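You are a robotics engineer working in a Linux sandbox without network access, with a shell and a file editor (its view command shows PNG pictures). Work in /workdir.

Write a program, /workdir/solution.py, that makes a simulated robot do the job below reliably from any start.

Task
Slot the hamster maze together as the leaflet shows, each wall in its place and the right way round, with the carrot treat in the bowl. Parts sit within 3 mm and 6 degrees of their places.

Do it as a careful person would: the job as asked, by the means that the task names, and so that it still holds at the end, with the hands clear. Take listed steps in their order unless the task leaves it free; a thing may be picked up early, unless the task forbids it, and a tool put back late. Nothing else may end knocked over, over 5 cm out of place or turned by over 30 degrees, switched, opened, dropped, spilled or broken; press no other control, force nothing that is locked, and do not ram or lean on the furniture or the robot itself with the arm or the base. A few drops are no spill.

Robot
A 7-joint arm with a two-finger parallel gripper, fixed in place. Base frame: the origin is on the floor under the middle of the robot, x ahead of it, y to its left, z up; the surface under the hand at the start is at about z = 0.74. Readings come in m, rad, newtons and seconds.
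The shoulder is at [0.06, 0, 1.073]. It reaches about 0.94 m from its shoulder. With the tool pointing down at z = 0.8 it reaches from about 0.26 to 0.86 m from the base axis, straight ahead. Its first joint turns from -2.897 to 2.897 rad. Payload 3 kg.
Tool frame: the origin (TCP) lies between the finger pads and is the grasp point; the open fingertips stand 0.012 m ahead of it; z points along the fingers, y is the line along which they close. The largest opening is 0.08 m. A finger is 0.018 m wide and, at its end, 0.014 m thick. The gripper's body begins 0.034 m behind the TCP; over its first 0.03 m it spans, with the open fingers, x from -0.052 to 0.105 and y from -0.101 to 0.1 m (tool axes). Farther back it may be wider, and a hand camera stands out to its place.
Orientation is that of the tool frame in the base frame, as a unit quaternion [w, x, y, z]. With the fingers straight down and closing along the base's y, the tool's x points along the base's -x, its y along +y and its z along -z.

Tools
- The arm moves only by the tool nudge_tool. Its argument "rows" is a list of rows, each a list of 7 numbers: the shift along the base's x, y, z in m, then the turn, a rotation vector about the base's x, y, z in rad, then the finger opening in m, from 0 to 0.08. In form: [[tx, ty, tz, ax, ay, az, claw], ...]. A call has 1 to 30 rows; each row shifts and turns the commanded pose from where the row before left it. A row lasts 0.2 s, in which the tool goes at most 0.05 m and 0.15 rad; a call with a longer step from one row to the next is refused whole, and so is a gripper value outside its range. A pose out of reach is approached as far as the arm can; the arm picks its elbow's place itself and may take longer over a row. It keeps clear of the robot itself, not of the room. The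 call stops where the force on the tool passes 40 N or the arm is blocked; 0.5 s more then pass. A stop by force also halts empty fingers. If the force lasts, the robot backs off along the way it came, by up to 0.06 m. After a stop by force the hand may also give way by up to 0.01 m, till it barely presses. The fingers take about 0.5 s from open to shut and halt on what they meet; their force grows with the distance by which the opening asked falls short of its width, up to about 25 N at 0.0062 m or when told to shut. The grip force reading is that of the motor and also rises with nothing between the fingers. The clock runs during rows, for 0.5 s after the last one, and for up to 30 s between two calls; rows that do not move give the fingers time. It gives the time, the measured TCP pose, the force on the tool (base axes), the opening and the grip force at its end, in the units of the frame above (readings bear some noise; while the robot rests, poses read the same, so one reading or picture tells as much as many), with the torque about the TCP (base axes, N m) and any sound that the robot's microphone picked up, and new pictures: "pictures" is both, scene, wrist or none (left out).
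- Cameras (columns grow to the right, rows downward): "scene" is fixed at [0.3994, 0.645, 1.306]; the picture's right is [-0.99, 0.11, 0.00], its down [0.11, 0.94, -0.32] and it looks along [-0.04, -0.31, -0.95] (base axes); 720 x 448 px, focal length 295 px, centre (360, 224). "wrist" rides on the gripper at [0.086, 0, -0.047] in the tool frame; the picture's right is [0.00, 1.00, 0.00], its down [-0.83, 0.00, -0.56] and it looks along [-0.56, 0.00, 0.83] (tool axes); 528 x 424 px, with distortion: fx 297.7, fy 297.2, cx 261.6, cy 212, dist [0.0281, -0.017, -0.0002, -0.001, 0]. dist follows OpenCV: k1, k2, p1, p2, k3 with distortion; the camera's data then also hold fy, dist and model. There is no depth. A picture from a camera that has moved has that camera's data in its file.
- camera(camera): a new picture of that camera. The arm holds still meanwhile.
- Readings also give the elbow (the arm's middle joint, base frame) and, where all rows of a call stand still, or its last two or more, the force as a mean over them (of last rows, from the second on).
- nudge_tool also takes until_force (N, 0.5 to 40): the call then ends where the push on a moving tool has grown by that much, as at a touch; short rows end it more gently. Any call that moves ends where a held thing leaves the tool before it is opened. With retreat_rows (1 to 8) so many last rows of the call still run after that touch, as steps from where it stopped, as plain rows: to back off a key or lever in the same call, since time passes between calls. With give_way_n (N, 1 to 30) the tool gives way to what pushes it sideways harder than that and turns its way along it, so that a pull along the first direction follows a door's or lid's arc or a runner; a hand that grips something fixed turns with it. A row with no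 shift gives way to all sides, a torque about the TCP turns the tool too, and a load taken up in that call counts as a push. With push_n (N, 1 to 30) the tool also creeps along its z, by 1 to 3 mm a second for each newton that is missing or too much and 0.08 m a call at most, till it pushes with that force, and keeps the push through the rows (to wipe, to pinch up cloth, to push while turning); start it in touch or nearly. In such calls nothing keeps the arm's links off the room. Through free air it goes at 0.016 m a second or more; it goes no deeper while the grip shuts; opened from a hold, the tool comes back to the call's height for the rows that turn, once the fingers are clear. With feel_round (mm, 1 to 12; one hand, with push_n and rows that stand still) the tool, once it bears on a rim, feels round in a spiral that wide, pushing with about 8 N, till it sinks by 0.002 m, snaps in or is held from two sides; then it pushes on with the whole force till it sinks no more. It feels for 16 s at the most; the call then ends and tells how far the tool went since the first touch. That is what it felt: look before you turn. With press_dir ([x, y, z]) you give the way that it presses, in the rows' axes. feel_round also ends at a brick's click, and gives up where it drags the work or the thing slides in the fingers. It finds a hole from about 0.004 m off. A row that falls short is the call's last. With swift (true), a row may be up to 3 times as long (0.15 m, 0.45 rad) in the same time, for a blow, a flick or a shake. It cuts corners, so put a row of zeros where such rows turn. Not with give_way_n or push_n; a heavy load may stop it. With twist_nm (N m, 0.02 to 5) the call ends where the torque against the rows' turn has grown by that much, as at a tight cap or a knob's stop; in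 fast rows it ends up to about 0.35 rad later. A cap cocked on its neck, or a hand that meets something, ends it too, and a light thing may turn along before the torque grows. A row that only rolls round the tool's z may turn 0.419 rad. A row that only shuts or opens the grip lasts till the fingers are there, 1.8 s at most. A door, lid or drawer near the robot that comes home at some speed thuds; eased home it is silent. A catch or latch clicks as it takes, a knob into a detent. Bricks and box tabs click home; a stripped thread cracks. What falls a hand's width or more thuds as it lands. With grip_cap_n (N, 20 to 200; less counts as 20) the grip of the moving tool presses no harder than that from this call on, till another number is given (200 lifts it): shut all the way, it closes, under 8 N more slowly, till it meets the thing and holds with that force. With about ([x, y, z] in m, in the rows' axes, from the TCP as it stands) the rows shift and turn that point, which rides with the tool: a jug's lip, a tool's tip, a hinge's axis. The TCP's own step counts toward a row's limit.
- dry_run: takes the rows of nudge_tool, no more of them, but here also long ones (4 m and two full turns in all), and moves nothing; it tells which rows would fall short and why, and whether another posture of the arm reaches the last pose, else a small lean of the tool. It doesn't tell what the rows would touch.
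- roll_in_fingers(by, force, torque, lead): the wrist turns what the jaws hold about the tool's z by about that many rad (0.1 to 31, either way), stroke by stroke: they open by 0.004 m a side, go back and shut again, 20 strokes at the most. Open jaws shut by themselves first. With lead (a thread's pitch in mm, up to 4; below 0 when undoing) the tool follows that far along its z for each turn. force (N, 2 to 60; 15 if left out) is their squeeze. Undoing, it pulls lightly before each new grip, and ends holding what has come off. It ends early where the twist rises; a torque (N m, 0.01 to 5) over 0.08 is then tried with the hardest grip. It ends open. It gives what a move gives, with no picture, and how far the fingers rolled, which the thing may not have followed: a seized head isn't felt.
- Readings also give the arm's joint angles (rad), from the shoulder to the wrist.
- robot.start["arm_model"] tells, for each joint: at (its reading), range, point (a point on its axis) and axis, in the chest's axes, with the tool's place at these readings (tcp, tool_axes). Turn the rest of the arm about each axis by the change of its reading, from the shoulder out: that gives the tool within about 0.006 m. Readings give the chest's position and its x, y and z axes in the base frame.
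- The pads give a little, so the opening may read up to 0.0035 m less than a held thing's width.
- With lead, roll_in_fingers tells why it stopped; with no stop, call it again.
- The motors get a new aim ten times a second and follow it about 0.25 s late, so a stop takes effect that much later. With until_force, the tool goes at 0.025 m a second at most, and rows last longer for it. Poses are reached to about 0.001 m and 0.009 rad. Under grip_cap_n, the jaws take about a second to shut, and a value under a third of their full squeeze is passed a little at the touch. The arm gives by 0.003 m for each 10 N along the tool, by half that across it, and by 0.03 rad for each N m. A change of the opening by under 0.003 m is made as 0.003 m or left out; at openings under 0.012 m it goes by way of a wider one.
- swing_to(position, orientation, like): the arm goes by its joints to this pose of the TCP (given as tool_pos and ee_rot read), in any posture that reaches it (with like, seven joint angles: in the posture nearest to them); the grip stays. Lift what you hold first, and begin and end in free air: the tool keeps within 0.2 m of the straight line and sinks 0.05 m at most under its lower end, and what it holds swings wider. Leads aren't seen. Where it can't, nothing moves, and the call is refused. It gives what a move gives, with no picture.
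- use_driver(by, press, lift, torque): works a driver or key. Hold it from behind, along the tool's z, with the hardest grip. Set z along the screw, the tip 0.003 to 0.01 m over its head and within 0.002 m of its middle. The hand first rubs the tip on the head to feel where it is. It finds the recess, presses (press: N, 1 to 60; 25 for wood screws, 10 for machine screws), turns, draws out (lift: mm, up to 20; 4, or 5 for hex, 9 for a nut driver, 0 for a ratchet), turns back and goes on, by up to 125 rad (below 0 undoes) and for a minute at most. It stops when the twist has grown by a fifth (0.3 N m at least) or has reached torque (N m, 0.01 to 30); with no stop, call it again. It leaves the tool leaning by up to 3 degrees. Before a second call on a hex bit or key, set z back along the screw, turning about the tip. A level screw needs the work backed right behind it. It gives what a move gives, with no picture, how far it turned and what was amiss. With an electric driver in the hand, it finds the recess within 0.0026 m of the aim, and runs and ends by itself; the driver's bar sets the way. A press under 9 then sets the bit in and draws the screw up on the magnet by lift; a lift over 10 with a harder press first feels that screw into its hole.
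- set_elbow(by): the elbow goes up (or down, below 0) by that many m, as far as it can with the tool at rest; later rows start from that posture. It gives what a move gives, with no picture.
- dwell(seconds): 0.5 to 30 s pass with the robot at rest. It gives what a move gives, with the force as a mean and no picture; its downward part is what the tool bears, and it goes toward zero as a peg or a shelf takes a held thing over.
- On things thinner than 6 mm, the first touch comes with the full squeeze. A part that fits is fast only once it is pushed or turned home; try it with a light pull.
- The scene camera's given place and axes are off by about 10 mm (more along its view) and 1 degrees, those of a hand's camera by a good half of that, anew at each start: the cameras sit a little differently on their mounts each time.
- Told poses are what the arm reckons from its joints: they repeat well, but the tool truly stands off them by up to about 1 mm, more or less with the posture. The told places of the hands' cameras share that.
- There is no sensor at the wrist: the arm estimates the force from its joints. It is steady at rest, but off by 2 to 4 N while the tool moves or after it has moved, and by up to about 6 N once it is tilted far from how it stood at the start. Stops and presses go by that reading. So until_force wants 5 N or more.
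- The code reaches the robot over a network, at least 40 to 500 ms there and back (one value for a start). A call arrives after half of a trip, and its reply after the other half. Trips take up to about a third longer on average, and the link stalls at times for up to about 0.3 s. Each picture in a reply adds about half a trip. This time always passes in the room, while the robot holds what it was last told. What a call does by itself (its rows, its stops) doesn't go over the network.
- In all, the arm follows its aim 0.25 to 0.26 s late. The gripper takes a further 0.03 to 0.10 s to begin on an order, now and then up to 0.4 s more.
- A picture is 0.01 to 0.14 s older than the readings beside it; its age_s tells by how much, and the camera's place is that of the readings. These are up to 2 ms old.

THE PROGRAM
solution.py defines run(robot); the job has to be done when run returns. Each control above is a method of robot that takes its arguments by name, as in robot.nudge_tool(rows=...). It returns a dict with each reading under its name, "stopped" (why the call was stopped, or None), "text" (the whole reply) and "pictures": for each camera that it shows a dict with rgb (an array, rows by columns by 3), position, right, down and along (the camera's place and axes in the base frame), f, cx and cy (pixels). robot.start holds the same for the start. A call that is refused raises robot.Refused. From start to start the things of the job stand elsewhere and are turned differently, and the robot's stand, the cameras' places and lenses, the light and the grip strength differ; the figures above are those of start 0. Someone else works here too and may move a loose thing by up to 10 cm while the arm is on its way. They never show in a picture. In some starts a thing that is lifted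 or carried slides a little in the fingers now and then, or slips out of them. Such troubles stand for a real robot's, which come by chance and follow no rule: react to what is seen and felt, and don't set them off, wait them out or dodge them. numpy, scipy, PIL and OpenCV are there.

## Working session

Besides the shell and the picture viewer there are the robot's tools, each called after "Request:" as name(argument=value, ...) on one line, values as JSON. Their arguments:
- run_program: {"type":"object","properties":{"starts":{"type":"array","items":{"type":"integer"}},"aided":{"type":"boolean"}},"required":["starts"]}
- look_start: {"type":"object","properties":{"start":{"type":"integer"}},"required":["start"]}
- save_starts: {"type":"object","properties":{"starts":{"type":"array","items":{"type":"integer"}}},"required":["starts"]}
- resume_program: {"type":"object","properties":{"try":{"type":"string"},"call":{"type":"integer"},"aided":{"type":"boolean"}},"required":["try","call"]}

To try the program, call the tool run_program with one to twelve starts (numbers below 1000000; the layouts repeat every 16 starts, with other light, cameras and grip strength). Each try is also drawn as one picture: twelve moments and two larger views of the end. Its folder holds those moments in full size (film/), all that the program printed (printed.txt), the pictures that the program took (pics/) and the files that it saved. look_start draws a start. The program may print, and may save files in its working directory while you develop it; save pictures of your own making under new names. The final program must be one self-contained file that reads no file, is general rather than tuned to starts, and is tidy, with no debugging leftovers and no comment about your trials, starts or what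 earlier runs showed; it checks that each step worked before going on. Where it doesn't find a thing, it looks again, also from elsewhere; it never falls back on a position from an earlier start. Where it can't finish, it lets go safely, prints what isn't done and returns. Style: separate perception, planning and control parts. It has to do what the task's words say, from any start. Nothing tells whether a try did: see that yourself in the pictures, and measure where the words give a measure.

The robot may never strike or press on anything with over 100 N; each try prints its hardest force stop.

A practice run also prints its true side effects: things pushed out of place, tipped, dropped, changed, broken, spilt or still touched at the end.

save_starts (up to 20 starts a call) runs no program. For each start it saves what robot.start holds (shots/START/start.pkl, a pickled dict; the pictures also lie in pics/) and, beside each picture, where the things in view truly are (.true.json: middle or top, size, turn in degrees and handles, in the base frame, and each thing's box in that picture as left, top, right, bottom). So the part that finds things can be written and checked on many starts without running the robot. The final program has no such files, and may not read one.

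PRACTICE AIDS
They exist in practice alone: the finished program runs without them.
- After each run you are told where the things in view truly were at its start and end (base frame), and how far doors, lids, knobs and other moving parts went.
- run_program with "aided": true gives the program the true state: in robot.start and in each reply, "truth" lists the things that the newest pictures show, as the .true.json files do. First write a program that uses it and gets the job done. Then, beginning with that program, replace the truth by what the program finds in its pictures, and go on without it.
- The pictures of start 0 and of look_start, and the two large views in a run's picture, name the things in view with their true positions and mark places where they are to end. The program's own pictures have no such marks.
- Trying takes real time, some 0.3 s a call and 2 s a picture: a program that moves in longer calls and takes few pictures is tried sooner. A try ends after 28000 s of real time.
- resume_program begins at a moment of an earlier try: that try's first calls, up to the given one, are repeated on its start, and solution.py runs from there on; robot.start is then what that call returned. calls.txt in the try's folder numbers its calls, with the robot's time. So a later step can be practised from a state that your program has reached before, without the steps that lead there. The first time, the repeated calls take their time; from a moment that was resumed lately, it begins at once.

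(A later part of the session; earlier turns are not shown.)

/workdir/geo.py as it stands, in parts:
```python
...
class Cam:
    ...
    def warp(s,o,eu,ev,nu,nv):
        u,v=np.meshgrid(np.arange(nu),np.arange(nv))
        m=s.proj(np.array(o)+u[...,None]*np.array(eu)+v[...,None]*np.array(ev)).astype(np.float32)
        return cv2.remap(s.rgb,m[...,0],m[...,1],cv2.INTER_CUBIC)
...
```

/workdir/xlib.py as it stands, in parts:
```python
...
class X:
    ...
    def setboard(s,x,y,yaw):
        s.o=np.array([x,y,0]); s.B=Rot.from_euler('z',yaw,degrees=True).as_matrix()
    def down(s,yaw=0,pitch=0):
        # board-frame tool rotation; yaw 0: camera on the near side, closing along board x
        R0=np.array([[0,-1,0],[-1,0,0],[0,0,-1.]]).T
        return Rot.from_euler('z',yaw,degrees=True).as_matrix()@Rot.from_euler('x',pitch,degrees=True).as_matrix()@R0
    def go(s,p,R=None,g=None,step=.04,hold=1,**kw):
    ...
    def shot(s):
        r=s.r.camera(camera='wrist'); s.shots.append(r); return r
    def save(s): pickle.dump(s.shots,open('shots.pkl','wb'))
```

Request:
run_program(starts=[2])

```text
start 2: the program ran to its end; ended at 63 s after 51 calls; force stops 0; side effects: none; picture: runs/004_start2/film.png
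truly, at the start (base frame, m): green long wall middle [0.575, 0.176, 0.79], turned -90.0 degrees; yellow long wall middle [0.675, 0.176, 0.79], turned -90.0 degrees; blue long wall middle [0.525, 0.176, 0.79], turned -90.0 degrees; brown long wall middle [0.625, 0.176, 0.79], turned -90.0 degrees; brown cross wall middle [0.58, -0.357, 0.784], turned -90.0 degrees; red cross wall middle [0.58, -0.447, 0.784], turned -90.0 degrees; white cross wall middle [0.58, -0.312, 0.784], turned -90.0 degrees; pink cross wall middle [0.58, -0.402, 0.784], turned -90.0 degrees; brown cross wall middle [0.58, -0.492, 0.784], turned -90.0 degrees; green marker post middle [0.455, 0.233, 0.809], turned -90.0 degrees; red marker post middle [0.455, 0.173, 0.809], turned -90.0 degrees; treat bowl middle [0.369, 0.029, 0.753], turned -140.0 degrees; carrot treat middle [0.403, -0.283, 0.756], turned -6.0 degrees; maze floor middle [0.564, -0.127, 0.757], turned -90.0 degrees; hamster maze work board middle [0.55, -0.107, 0.752], turned -90.0 degrees
truly, at the end (base frame, m): green long wall middle [0.575, 0.176, 0.79], turned -90.0 degrees; yellow long wall middle [0.675, 0.176, 0.79], turned -90.0 degrees; blue long wall middle [0.525, 0.176, 0.79], turned -90.0 degrees; brown long wall middle [0.625, 0.176, 0.79], turned -90.0 degrees; brown cross wall middle [0.58, -0.357, 0.784], turned -90.0 degrees; red cross wall middle [0.58, -0.447, 0.784], turned -90.0 degrees; white cross wall middle [0.58, -0.312, 0.784], turned -90.0 degrees; pink cross wall middle [0.58, -0.402, 0.784], turned -90.0 degrees; brown cross wall middle [0.58, -0.492, 0.784], turned -90.0 degrees; green marker post middle [0.455, 0.233, 0.809], turned -90.0 degrees; red marker post middle [0.455, 0.173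, 0.809], turned -90.0 degrees; treat bowl middle [0.369, 0.029, 0.753], turned -140.0 degrees; carrot treat middle [0.403, -0.283, 0.756], turned -6.0 degrees; maze floor middle [0.564, -0.127, 0.757], turned -90.0 degrees; hamster maze work board middle [0.55, -0.107, 0.752], turned -90.0 degrees; blue t-shirt middle [0.882, -0.587, 0.775], its own corners (two of the hem, then the upper outer ends) [[0.805, -0.594, 0.745], [0.877, -0.585, 0.745], [0.933, -0.688, 0.745], [0.828, -0.512, 0.745]], the middle of its top edge [0.968, -0.611, 0.749], 20% lying open
[-303.  -84.  953.] at [-303.   -84.2  952.3] dR [ 0.002 -0.002  0.004] F [ 0.9 -0.3  1.5] T [-0.03  0.15 -0.1 ] gap 0.0799 0.1 None
t 29.3 aim [-303.   -4.  953.] at [-303.4   -3.8  952.7] dR [-0.    -0.002  0.004] F [ 2.3 -0.7  0.9] T [-0.12  0.37  0.01] gap 0.0799 0.1 None
t 30.9 aim [-303.   46.  953.] at [-303.8   45.9  952.8] dR [-0.    -0.002  0.004] F [ 1.7 -0.6  1.6] T [-0.09  0.14  0.01] gap 0.0799 0.0 None
t 32.5 aim [-303.  106.  953.] at [-303.4  105.9  952.9] dR [-0.    -0.002  0.004] F [ 1.9 -0.7  1. ] T [-0.08  0.3   0.02] gap 0.0799 0.0 None
t 34.4 aim [-303.   111.   936.3] at [-303.7  110.8  936. ] dR [-0.002  0.002  0.001] F [ 2.  -2.6  2.3] T [ 0.31  0.3  -0.01] gap 0.0799 0.1 None
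t 37.5 aim [   0.    0. 1000.] at [   0.3   -0.3 1000. ] dR [-0.002  0.006  0.002] F [1.6 0.2 1.3] T [-0.12  0.24  0.05] gap 0.0799 0.0 None
t 39.2 aim [  0.   31.  916.3] at [ -0.2  31.1 915.9] dR [-0.002  0.002 -0.001] F [ 2.8 -0.9  1.5] T [ 0.15  0.36 -0.16] gap 0.0799 0.1 None
t 42.8 aim [   0.    0. 1000.] at [  -0.1   -0.3 1000.5] dR [ 0.  0. -0.] F [ 1.3 -0.1  2.4] T [-0.16  0.11 -0.04] gap 0.0799 0.0 None
t 44.7 aim [146.  16. 913.] at [145.7  15.4 913.4] dR [0.    0.003 0.003] F [ 1.9 -0.7  1.4] T [-0.08  0.22 -0.01] gap 0.0799 0.1 None
t 46.4 aim [226.  16. 913.] at [226.1  15.2 913.7] dR [0.    0.003 0.003] F [ 1.9 -1.2  2.1] T [-0.18  0.26  0.04] gap 0.0799 0.0 None
t 47.9 aim [276.  16. 913.] at [275.8  14.9 913.2] dR [0.    0.003 0.003] F [-0.1 -1.   1.6] T [-0.09  0.15 -0.05] gap 0.0799 0.0 None
t 49.6 aim [326.  16. 913.] at [326.   15.3 913. ] dR [0.    0.003 0.003] F [ 2.3 -0.   1.6] T [-0.14  0.35 -0.04] gap 0.0799 0.0 None
t 51.1 aim [376.  16. 913.] at [376.   15.1 913.4] dR [0.    0.003 0.003] F [ 1.5 -0.6  1.9] T [-0.19  0.16 -0.07] gap 0.0799 0.1 None
t 54.7 aim [ 200.    0. 1000.] at [ 198.8    0.2 1001.1] dR [ 0.002 -0.002  0.004] F [ 1.1 -0.   2.1] T [-0.12 -0.01  0.  ] gap 0.0799 0.0 None
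t 58.1 aim [ 300.    0. 1000.] at [ 298.8    0.3 1001.1] dR [-0.003  0.     0.   ] F [ 2.5 -0.5  1.3] T [0.07 0.3  0.1 ] gap 0.0799 0.0 None
t 59.6 aim [374.  16. 913.] at [373.6  15.5 913.3] dR [-0.001  0.001 -0.003] F [ 1.7 -0.1  1.9] T [-0.06  0.14 -0.1 ] gap 0.0799 0.1 None
t 61.2 aim [314.  16. 913.] at [313.4  15.7 914.3] dR [-0.001 -0.001 -0.003] F [ 2.6 -0.9  1.9] T [-0.01  0.12  0.04] gap 0.0799 0.1 None
t 62.8 aim [264.  16. 913.] at [262.8  16.  914.4] dR [-0.001 -0.001 -0.003] F [ 2.7 -0.7  2.1] T [0.03 0.32 0.06] gap 0.0799 0.1 None
```

```bash
cd /workdir; python - <<'E'
from geo import *
from PIL import Image
S=pickle.load(open('runs/004_start2/shots.pkl','rb'))
C=[Cam(s['pictures']['wrist'],(.564,-.127,-90)) for s in S]
BL=np.array([-.1874,.2696,.74]);eu=np.array([.228,.193,.74])-BL;ev=np.array([-.159,.4126,1.002])-BL
ims=[]
for c,(u,v) in zip(C,((.5,.75),(.82,.75),(.82,.46),(.5,.46),(.18,.46),(.18,.17),(.5,.17),(.82,.17))):
    im=c.warp(BL+(u-.165)*eu+(v+.15)*ev,eu*.33/660,-ev*.31/450,660,450)
    ims.append((255*(im/255.)**.7).astype(np.uint8))
ims.append(ims[0]*0)
o=[0,1,4,3,2,5,6,7,8]
Image.fromarray(np.vstack([np.hstack([ims[o[3*r+k]] for k in range(3)]) for r in range(3)])).save('v/a.png')
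ims=[(255*(c.rgb[::-1,::-1]/255.)**.7).astype(np.uint8) for c in C[8:]]
ims+=[ims[0]*0]*2
Image.fromarray(np.vstack([np.hstack([ims[4*r+k] for k in range(4)]) for r in range(4)])).save('v/b.png')
E
```

```text
(no output)
```

View /workdir/v/a.png

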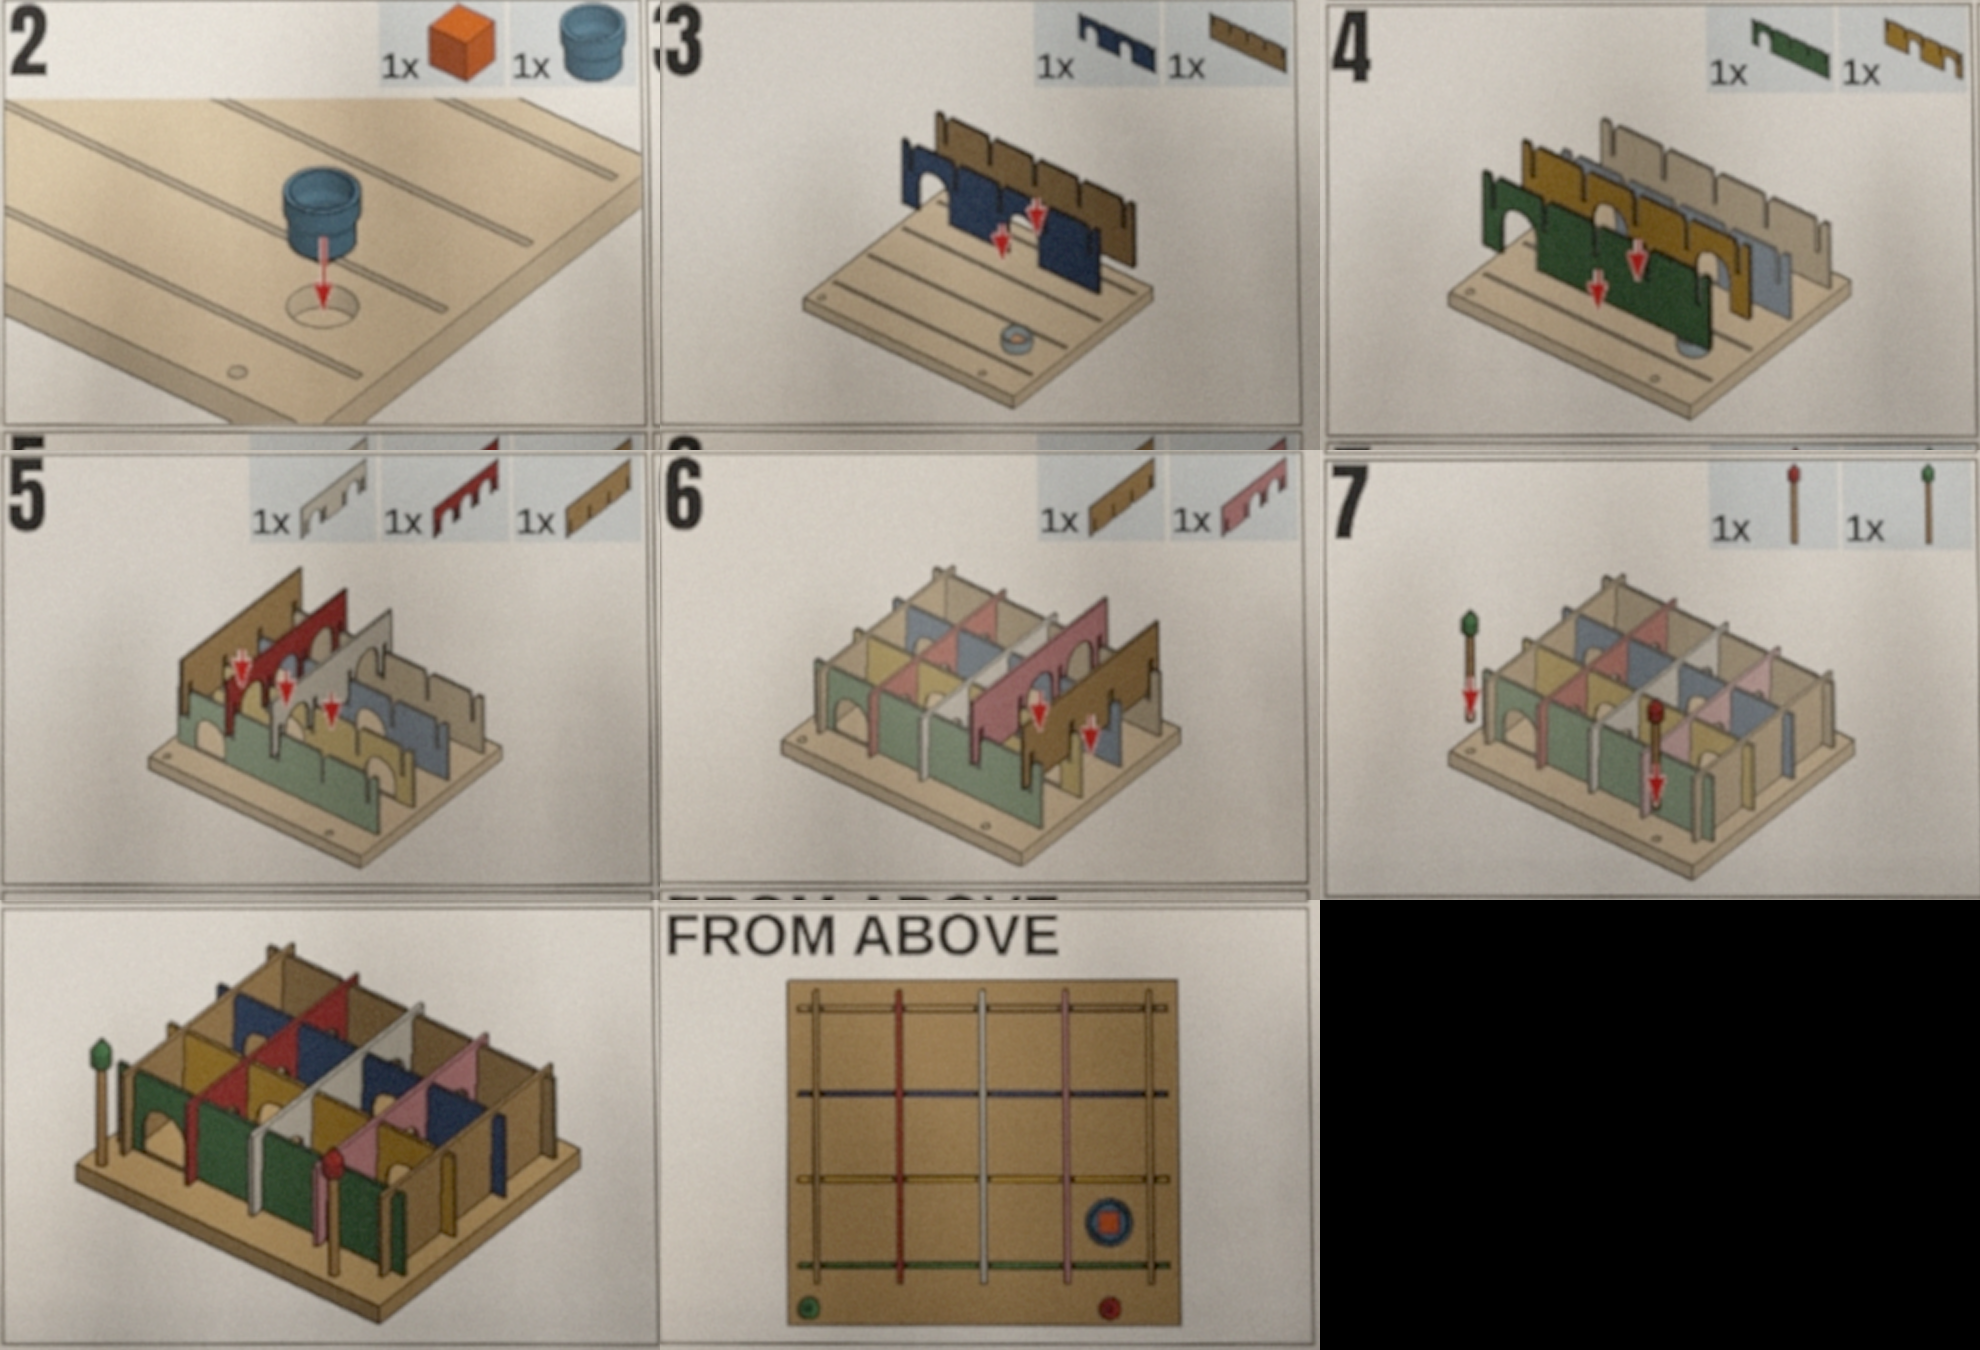

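View /workdir/v/b.png

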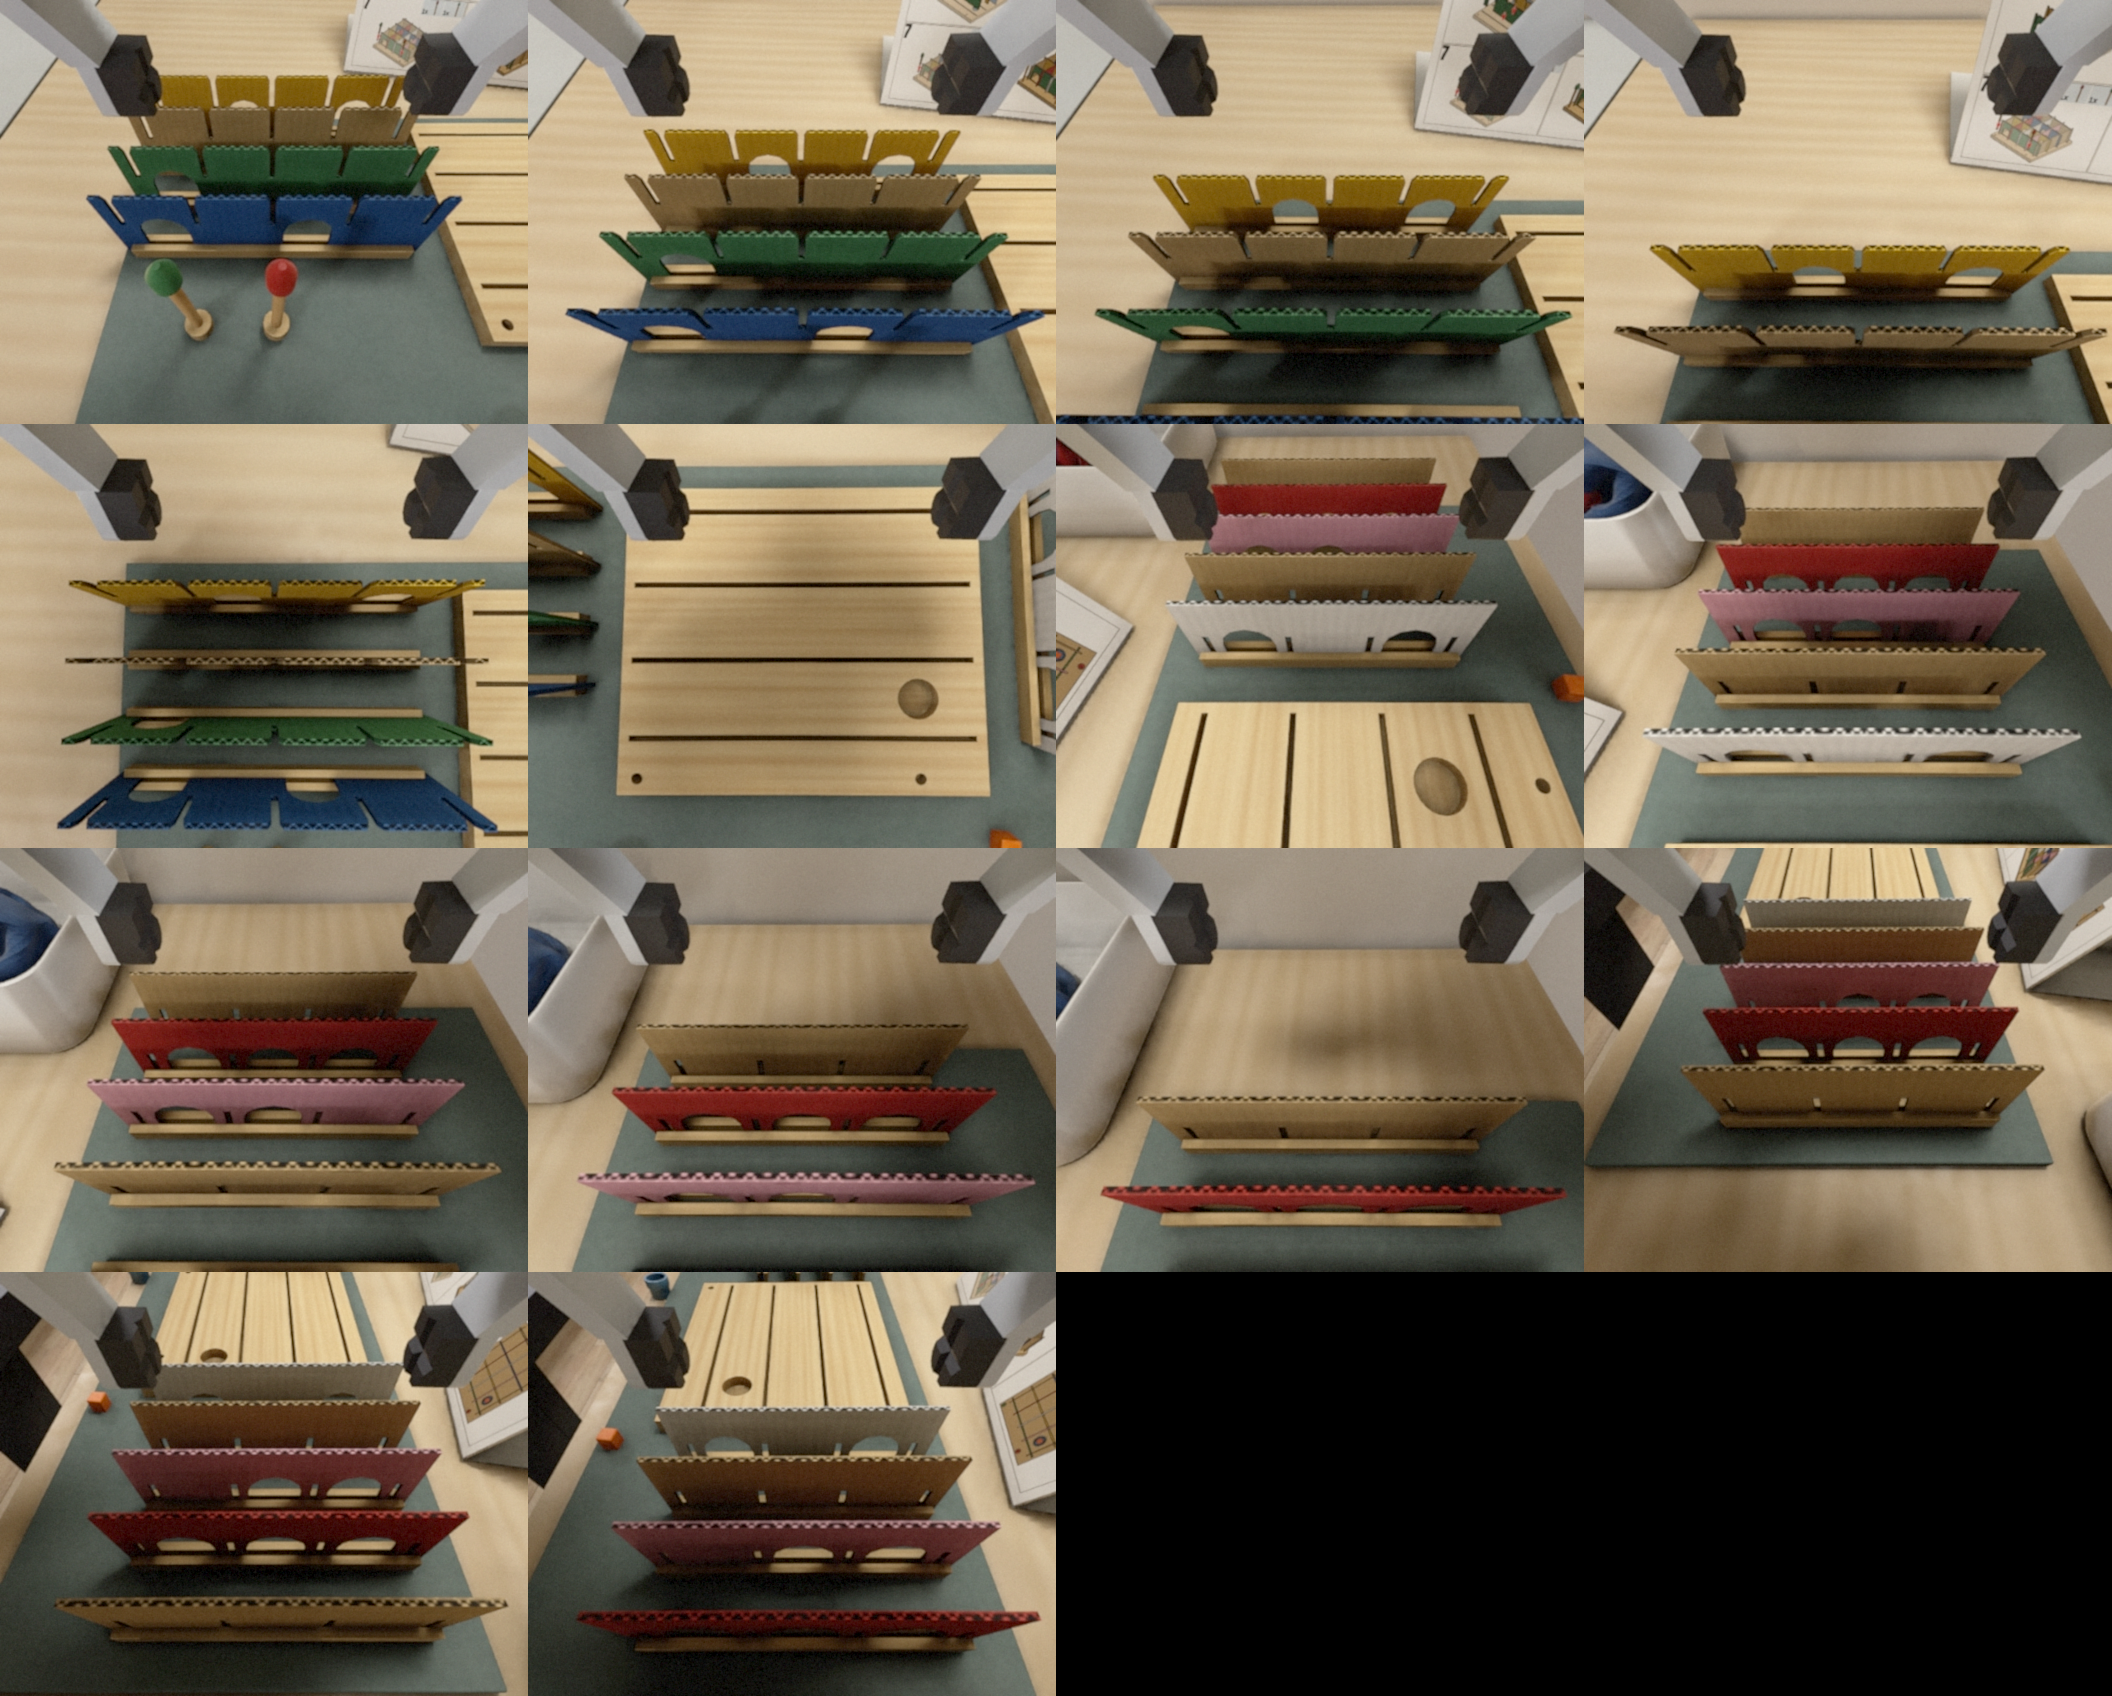

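```bash
cd /workdir
python - <<'E'
from geo import *
from PIL import Image
S=pickle.load(open('runs/004_start2/shots.pkl','rb'))
C=[Cam(s['pictures']['wrist'],(.564,-.127,-90)) for s in S]
s=.0002
def grid(im,u0,v0):
    im=(255*(im/255.)**.6).astype(np.uint8)
    for u in range(0,im.shape[1],50):
        cv2.line(im,(u,0),(u,12),(255,0,0),1)
        if u%100==0: cv2.putText(im,str(round(u0+u*s*1000)),(u,24),0,.4,(255,0,0))
    for v in range(0,im.shape[0],50):
        cv2.line(im,(0,v),(12,v),(255,0,0),1);cv2.putText(im,str(round(v0-v*s*1000)),(14,v+4),0,.4,(255,0,0))
    return im
a=grid(C[8].warp([-.303-.15,-.041,.84],[s,0,0],[0,0,-s],1500,500),-150,840)
b=grid(C[14].warp([.183,.016-.15,.84],[0,s,0],[0,0,-s],1500,500),-150,840)
c=grid(C[10].warp([-.303-.15,.109,.84],[s,0,0],[0,0,-s],1500,500),-150,840)
d=grid(C[12].warp([-.303-.15,.081,.831],[s,0,0],[0,-s,0],1500,200),-150,81)
Image.fromarray(np.vstack([a,b,c,d])).save('v/a.png')
Image.fromarray(grid(C[13].warp([-.15,.13,.765],[s,0,0],[0,-s,0],1500,1300),-150,130)).save('v/b.png')
E
```

```text
(no output)
```

View /workdir/v/a.png

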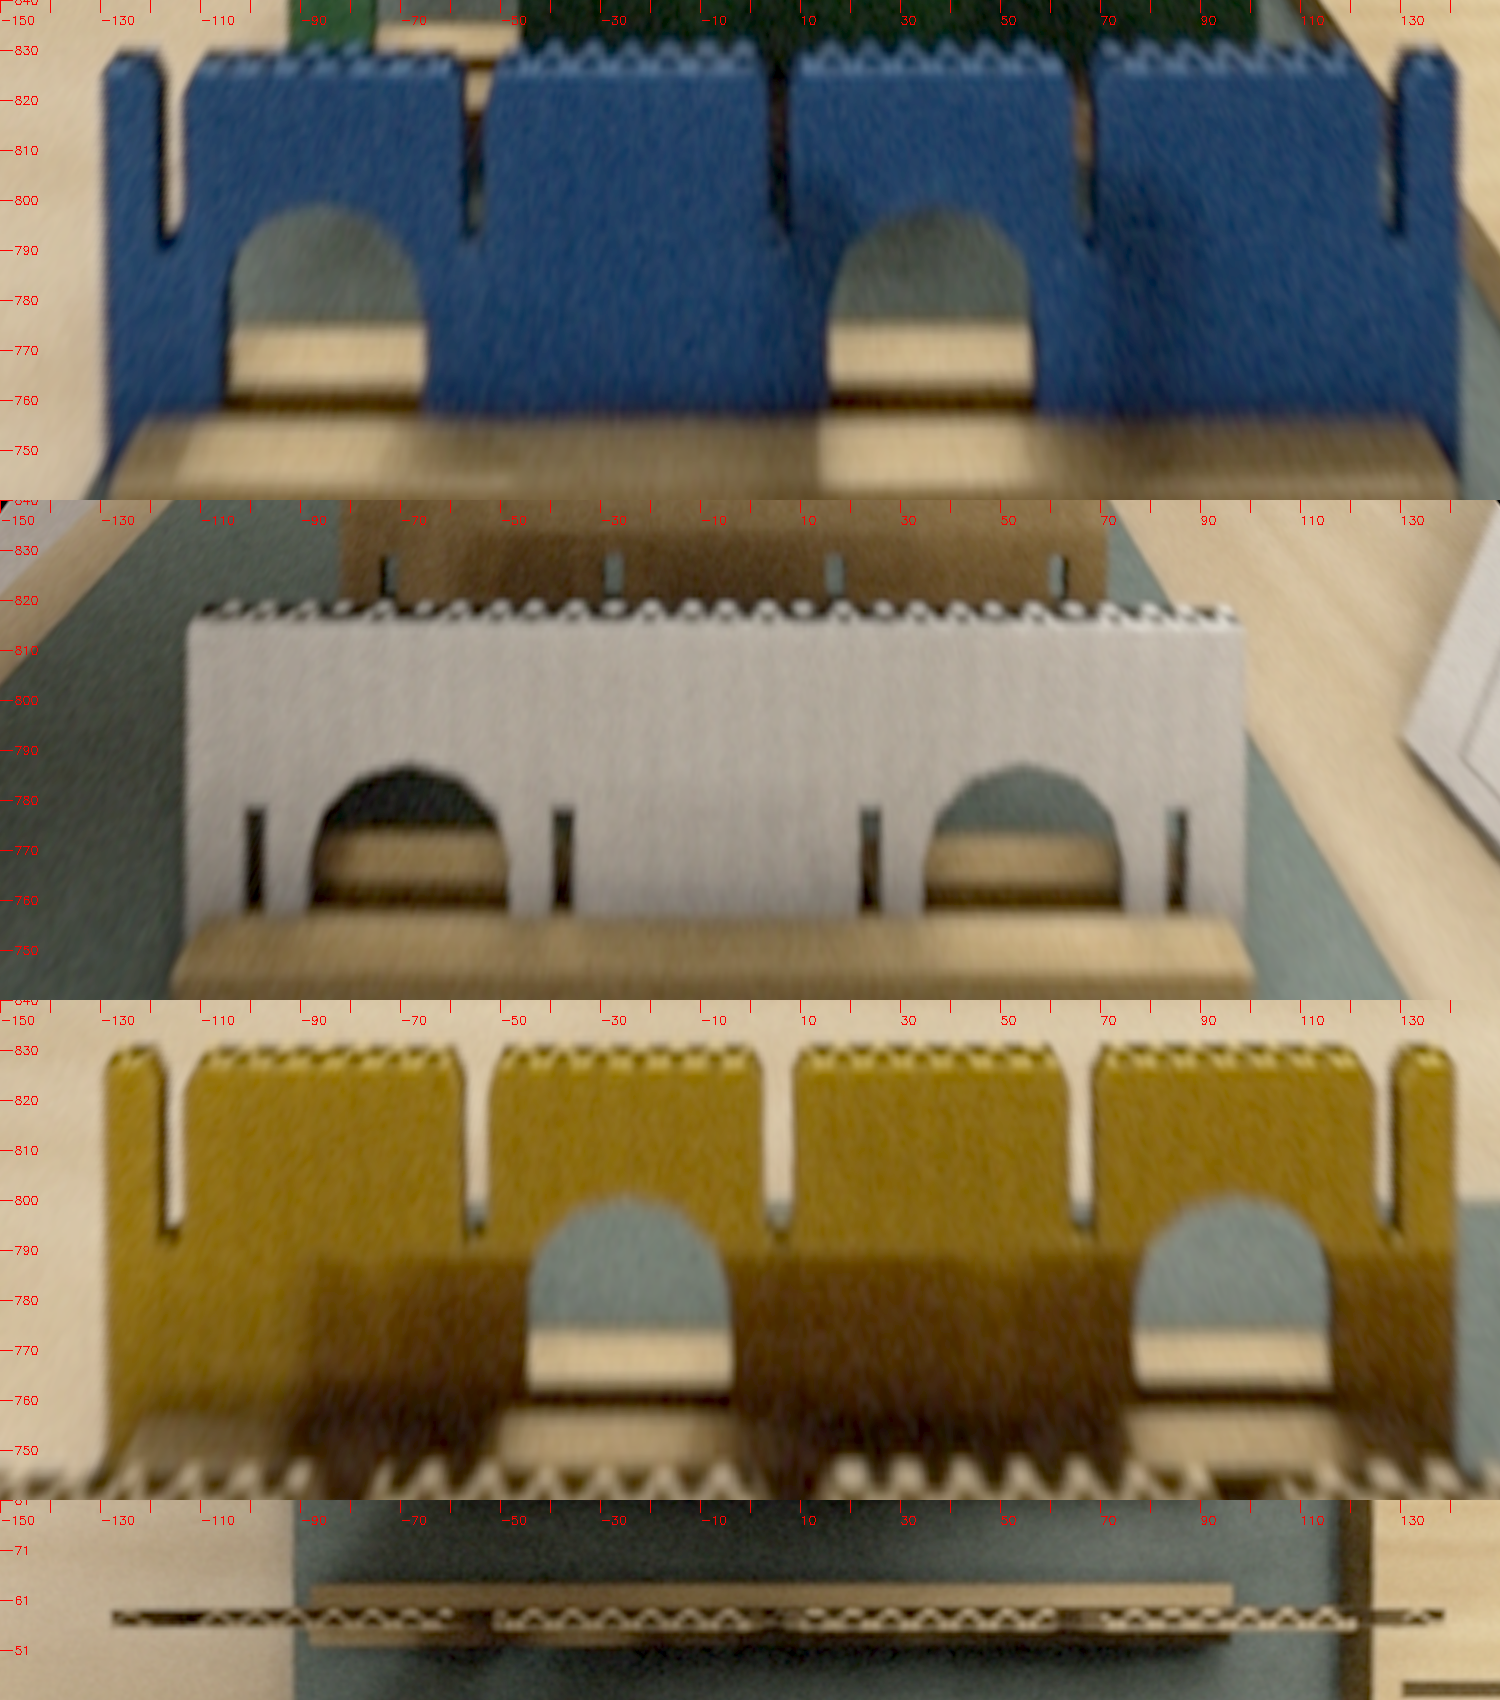

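View /workdir/v/b.png

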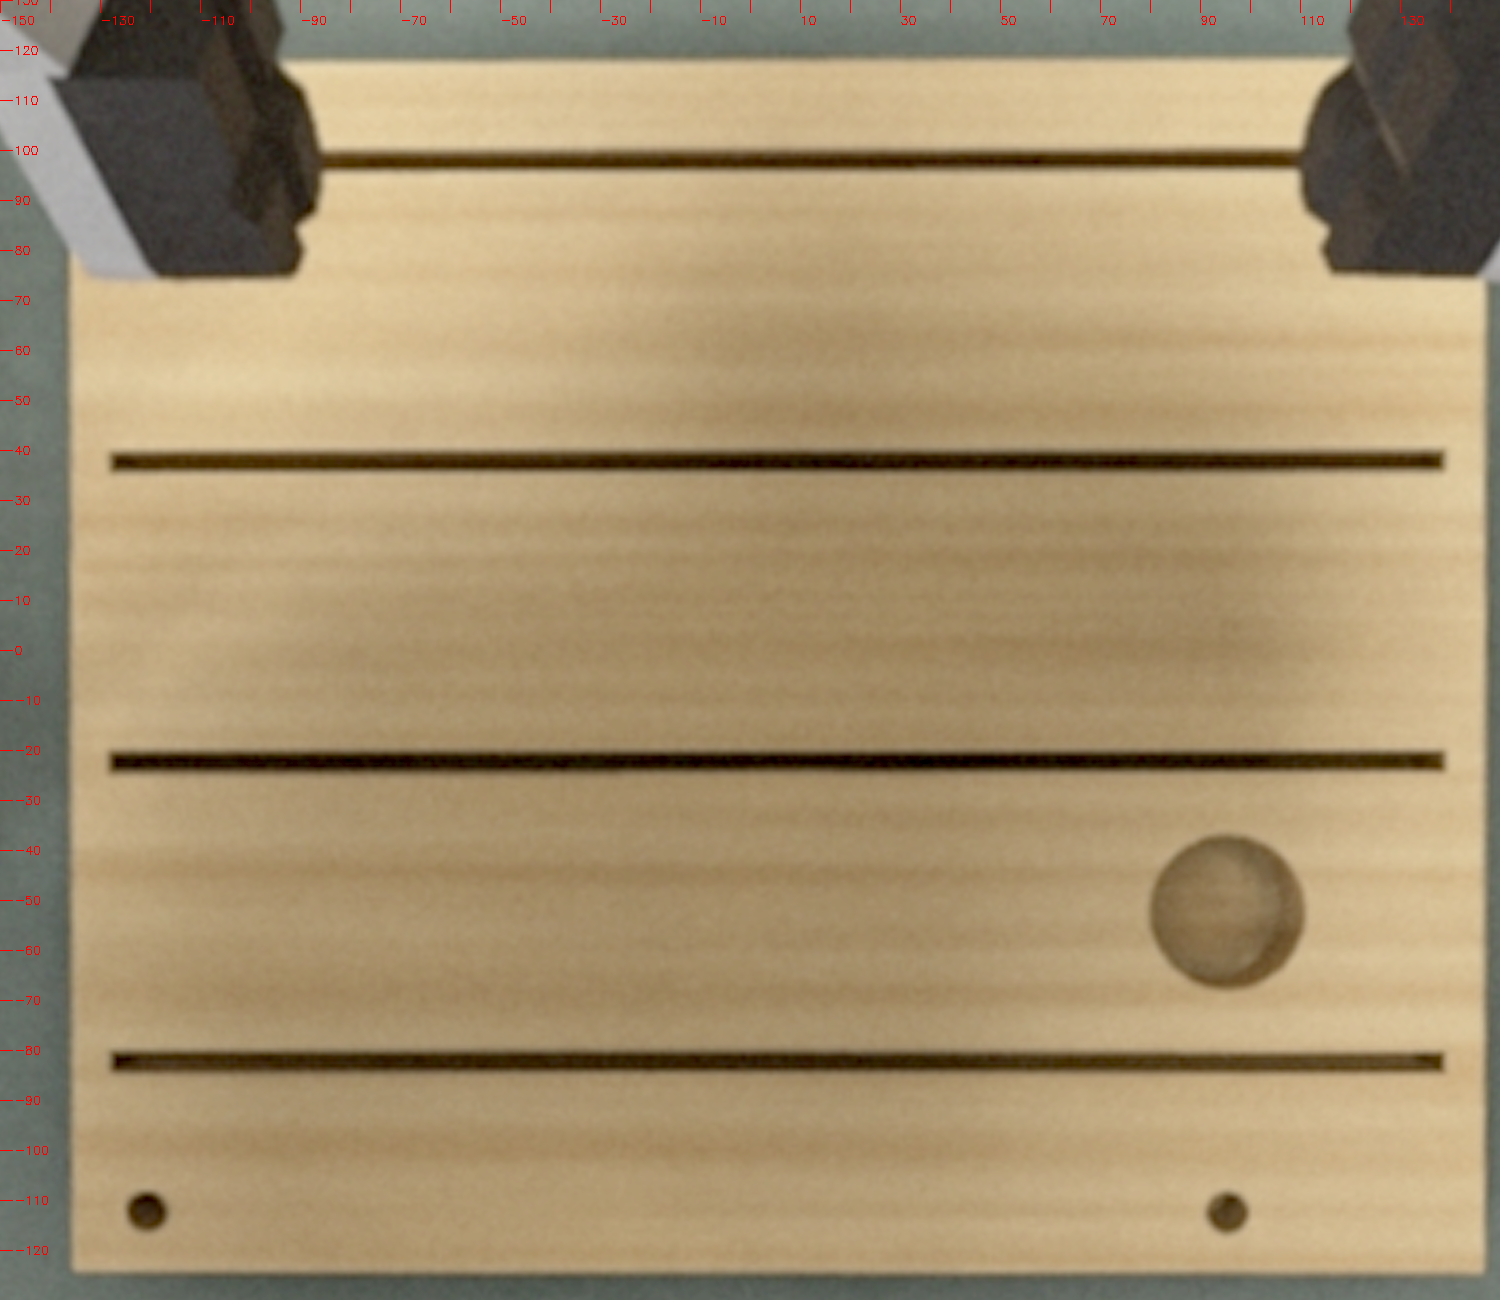

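```bash
cd /workdir
cat xlib.py > solution.py; cat >> solution.py <<'E'
def run(robot):
    np.set_printoptions(suppress=True)
    x=X(robot); x.setboard(.614,-.077,-90)
    def tr(name):
        r=x.shot()
        for t in r['truth']:
            if t['name']==name: print('   TRUE',np.round(1000*x.B.T@(np.array(t['centre'])-x.o)),t['yaw'],t['tilt'],t['size'],t['foot_top_z'])
    R=x.down(-90)
    x.go([-.303,-.039,.95],R,g=.03); x.shot()
    x.go([-.303,-.039,.86],R); x.shot()
    x.go([-.303,-.039,.821],R,step=.02); x.shot()
    x.go([-.303,-.039,.821],R,g=0); tr('blue long wall')
    x.go([-.303,-.039,.84],R,step=.005); tr('blue long wall')
    x.go([-.303,-.039,.93],R,step=.02); tr('blue long wall')
    x.go([0,.041,.93],R,step=.03)
    x.go([0,.041,.845],R,step=.02); tr('blue long wall'); robot.camera(camera='scene')
    for z in (.839,.837,.835,.833,.831,.829,.827,.825,.823,.821):
        x.go([0,.041,z],R,hold=2)
        if x.last['contact_force'][2]>20: break
    tr('blue long wall'); print(x.last['text'])
    x.save()
E
```

```text
(no output)
```

Request:
run_program(starts=[13], aided=true)

```text
start 13: the program ran to its end; ended at 23 s after 22 calls; force stops 0; side effects: maze long2 is still touched; picture: runs/005_start13/film.png
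truly, at the start (base frame, m): green long wall middle [0.625, 0.226, 0.79], turned -90.0 degrees; yellow long wall middle [0.725, 0.226, 0.79], turned -90.0 degrees; blue long wall middle [0.575, 0.226, 0.79], turned -90.0 degrees; brown long wall middle [0.675, 0.226, 0.79], turned -90.0 degrees; brown cross wall middle [0.63, -0.307, 0.784], turned -90.0 degrees; red cross wall middle [0.63, -0.397, 0.784], turned -90.0 degrees; white cross wall middle [0.63, -0.262, 0.784], turned -90.0 degrees; pink cross wall middle [0.63, -0.352, 0.784], turned -90.0 degrees; brown cross wall middle [0.63, -0.442, 0.784], turned -90.0 degrees; green marker post middle [0.505, 0.283, 0.809], turned -90.0 degrees; red marker post middle [0.505, 0.223, 0.809], turned -90.0 degrees; treat bowl middle [0.482, 0.169, 0.762], turned -143.0 degrees; carrot treat middle [0.418, -0.195, 0.747], turned 121.0 degrees
truly, at the end (base frame, m): green long wall middle [0.625, 0.226, 0.79], turned -90.0 degrees; yellow long wall middle [0.725, 0.226, 0.79], turned -90.0 degrees; blue long wall middle [0.656, -0.077, 0.799], turned -90.0 degrees; brown long wall middle [0.675, 0.226, 0.79], turned -90.0 degrees; brown cross wall middle [0.63, -0.307, 0.784], turned -90.0 degrees; red cross wall middle [0.63, -0.397, 0.784], turned -90.0 degrees; white cross wall middle [0.63, -0.262, 0.784], turned -90.0 degrees; pink cross wall middle [0.63, -0.352, 0.784], turned -90.0 degrees; brown cross wall middle [0.63, -0.442, 0.784], turned -90.0 degrees; green marker post middle [0.505, 0.283, 0.809], turned -90.0 degrees; red marker post middle [0.505, 0.223, 0.809], turned -90.0 degrees; treat bowl middle [0.482, 0.169, 0.762], turned -143.0 degrees; carrot treat middle [0.418, -0.195, 0.747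], turned 121.0 degrees; maze floor middle [0.614, -0.077, 0.757], turned -90.0 degrees; hamster maze work board middle [0.6, -0.057, 0.752], turned -90.0 degrees; leaflet middle [0.923, -0.163, 0.873], turned -95.0 degrees
 at [-302.   -39.7  860.2] dR [-0.003  0.003  0.001] F [ 2.2  0.6 -0.4] T [-0.1   0.39  0.21] gap 0.0298 0.0 None
t 6.1 aim [-303.  -39.  821.] at [-303.   -38.1  832.9] dR [-0.038  0.001  0.003] F [ 1.   1.3 27.1] T [-1.82  0.18  0.14] gap 0.0298 0.0 None
t 7.4 aim [-303.  -39.  821.] at [-303.1  -36.9  832.6] dR [-0.041  0.007  0.003] F [ 0.4  1.7 27.1] T [-1.68  0.11  0.12] gap 0.0034 34.4 None
   TRUE [-303.  -38.  790.] -90.0 1 [0.266, 0.004, 0.082] [0.749, 0.831]
t 9.2 aim [-303.  -39.  840.] at [-302.2  -39.4  840.1] dR [-0.003  0.     0.003] F [ 0.8  0.1 -1.5] T [-0.07  0.24 -0.03] gap 0.0034 34.2 None
   TRUE [-302.  -39.  798.] -90.0 1 [0.266, 0.004, 0.082] [0.756, 0.839]
t 11.1 aim [-303.  -39.  930.] at [-302.3  -39.4  929.9] dR [-0.003  0.     0.003] F [ 1.6  1.1 -0.9] T [-0.3   0.35  0.09] gap 0.0034 34.8 None
   TRUE [-302.  -39.  887.] -90.0 1 [0.266, 0.004, 0.082] [0.845, 0.929]
t 14.3 aim [  0.  41. 930.] at [  0.7  40.9 930. ] dR [-0.003  0.     0.003] F [0.4 1.1 0.7] T [-0.18  0.19  0.1 ] gap 0.0034 34.0 None
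t 16.1 aim [  0.  41. 845.] at [ -0.1  40.7 845.5] dR [-0.003  0.     0.003] F [-0.3  3.3  2.7] T [-0.26  0.39  0.06] gap 0.0034 34.3 None
   TRUE [  1.  41. 803.] -90.0 1 [0.266, 0.004, 0.082] [0.76, 0.846]
t 17.5 aim [  0.  41. 839.] at [ -2.   41.3 841.8] dR [ 0.    -0.008  0.003] F [-4.4  0.5  8.2] T [-0.18  0.09  0.02] gap 0.0034 34.0 None
t 18.7 aim [  0.  41. 837.] at [ -2.   41.6 841.6] dR [-0.    -0.006  0.003] F [-3.1  0.9 12.2] T [-0.34  0.08 -0.05] gap 0.0034 34.2 None
t 19.9 aim [  0.  41. 835.] at [ -2.1  42.2 841.7] dR [-0.    -0.006  0.003] F [-2.1  0.  13.9] T [-0.28  0.27  0.  ] gap 0.0034 33.5 None
t 21.1 aim [  0.  41. 833.] at [ -2.1  42.7 841.6] dR [-0.    -0.003  0.003] F [-3.8 -0.4 17.9] T [-0.33  0.36  0.03] gap 0.0034 34.3 None
t 22.3 aim [  0.  41. 831.] at [ -2.   42.7 841.6] dR [ 0.003 -0.003  0.003] F [-3.1 -0.9 21.1] T [-0.3   0.46  0.  ] gap 0.0034 34.5 None
   TRUE [  0.  42. 799.] -90.0 2 [0.266, 0.004, 0.082] [0.753, 0.845]
clock: 22.3
tool_pos: [0.6567, -0.075, 0.8416]
ee_rot: [0.002, 0.706, 0.708, 0.0]
contact_force: [-0.9, 3.1, 21.1]
mean force: [-1.03, 3.05, 21.19]
torque: [0.46, 0.3, 0.0]
finger_gap: 0.0034
grasp_force: 34.5
joint angles: [0.119, 0.51, -0.244, 2.023, 0.199, 0.628, 1.311]
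elbow: [0.285, 0.0071, 1.3101]
joints allow a turn about the tool's z of: [1.222, -5.76]
chest position: [-0.0005, 0.0002, 1.073]
chest axes: [[1.0, 0.0, 0.0005], [0.0, 1.0, -0.0002], [-0.0005, 0.0002, 1.0]]
```

Request:
save_starts(starts=[16,17,18,19,20,21,22,29,36,52,1003,1012,50001,50004])

```text
shots/16: start.pkl, pics/000_scene.true.json, pics/000_wrist.true.json
shots/17: start.pkl, pics/000_scene.true.json, pics/000_wrist.true.json
shots/18: start.pkl, pics/000_scene.true.json, pics/000_wrist.true.json
shots/19: start.pkl, pics/000_scene.true.json, pics/000_wrist.true.json
shots/20: start.pkl, pics/000_scene.true.json, pics/000_wrist.true.json
shots/21: start.pkl, pics/000_scene.true.json, pics/000_wrist.true.json
shots/22: start.pkl, pics/000_scene.true.json, pics/000_wrist.true.json
shots/29: start.pkl, pics/000_scene.true.json, pics/000_wrist.true.json
shots/36: start.pkl, pics/000_scene.true.json, pics/000_wrist.true.json
shots/52: start.pkl, pics/000_scene.true.json, pics/000_wrist.true.json
shots/1003: start.pkl, pics/000_scene.true.json, pics/000_wrist.true.json
shots/1012: start.pkl, pics/000_scene.true.json, pics/000_wrist.true.json
shots/50001: start.pkl, pics/000_scene.true.json, pics/000_wrist.true.json
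shots/50004: start.pkl, pics/000_scene.true.json, pics/000_wrist.true.json
```

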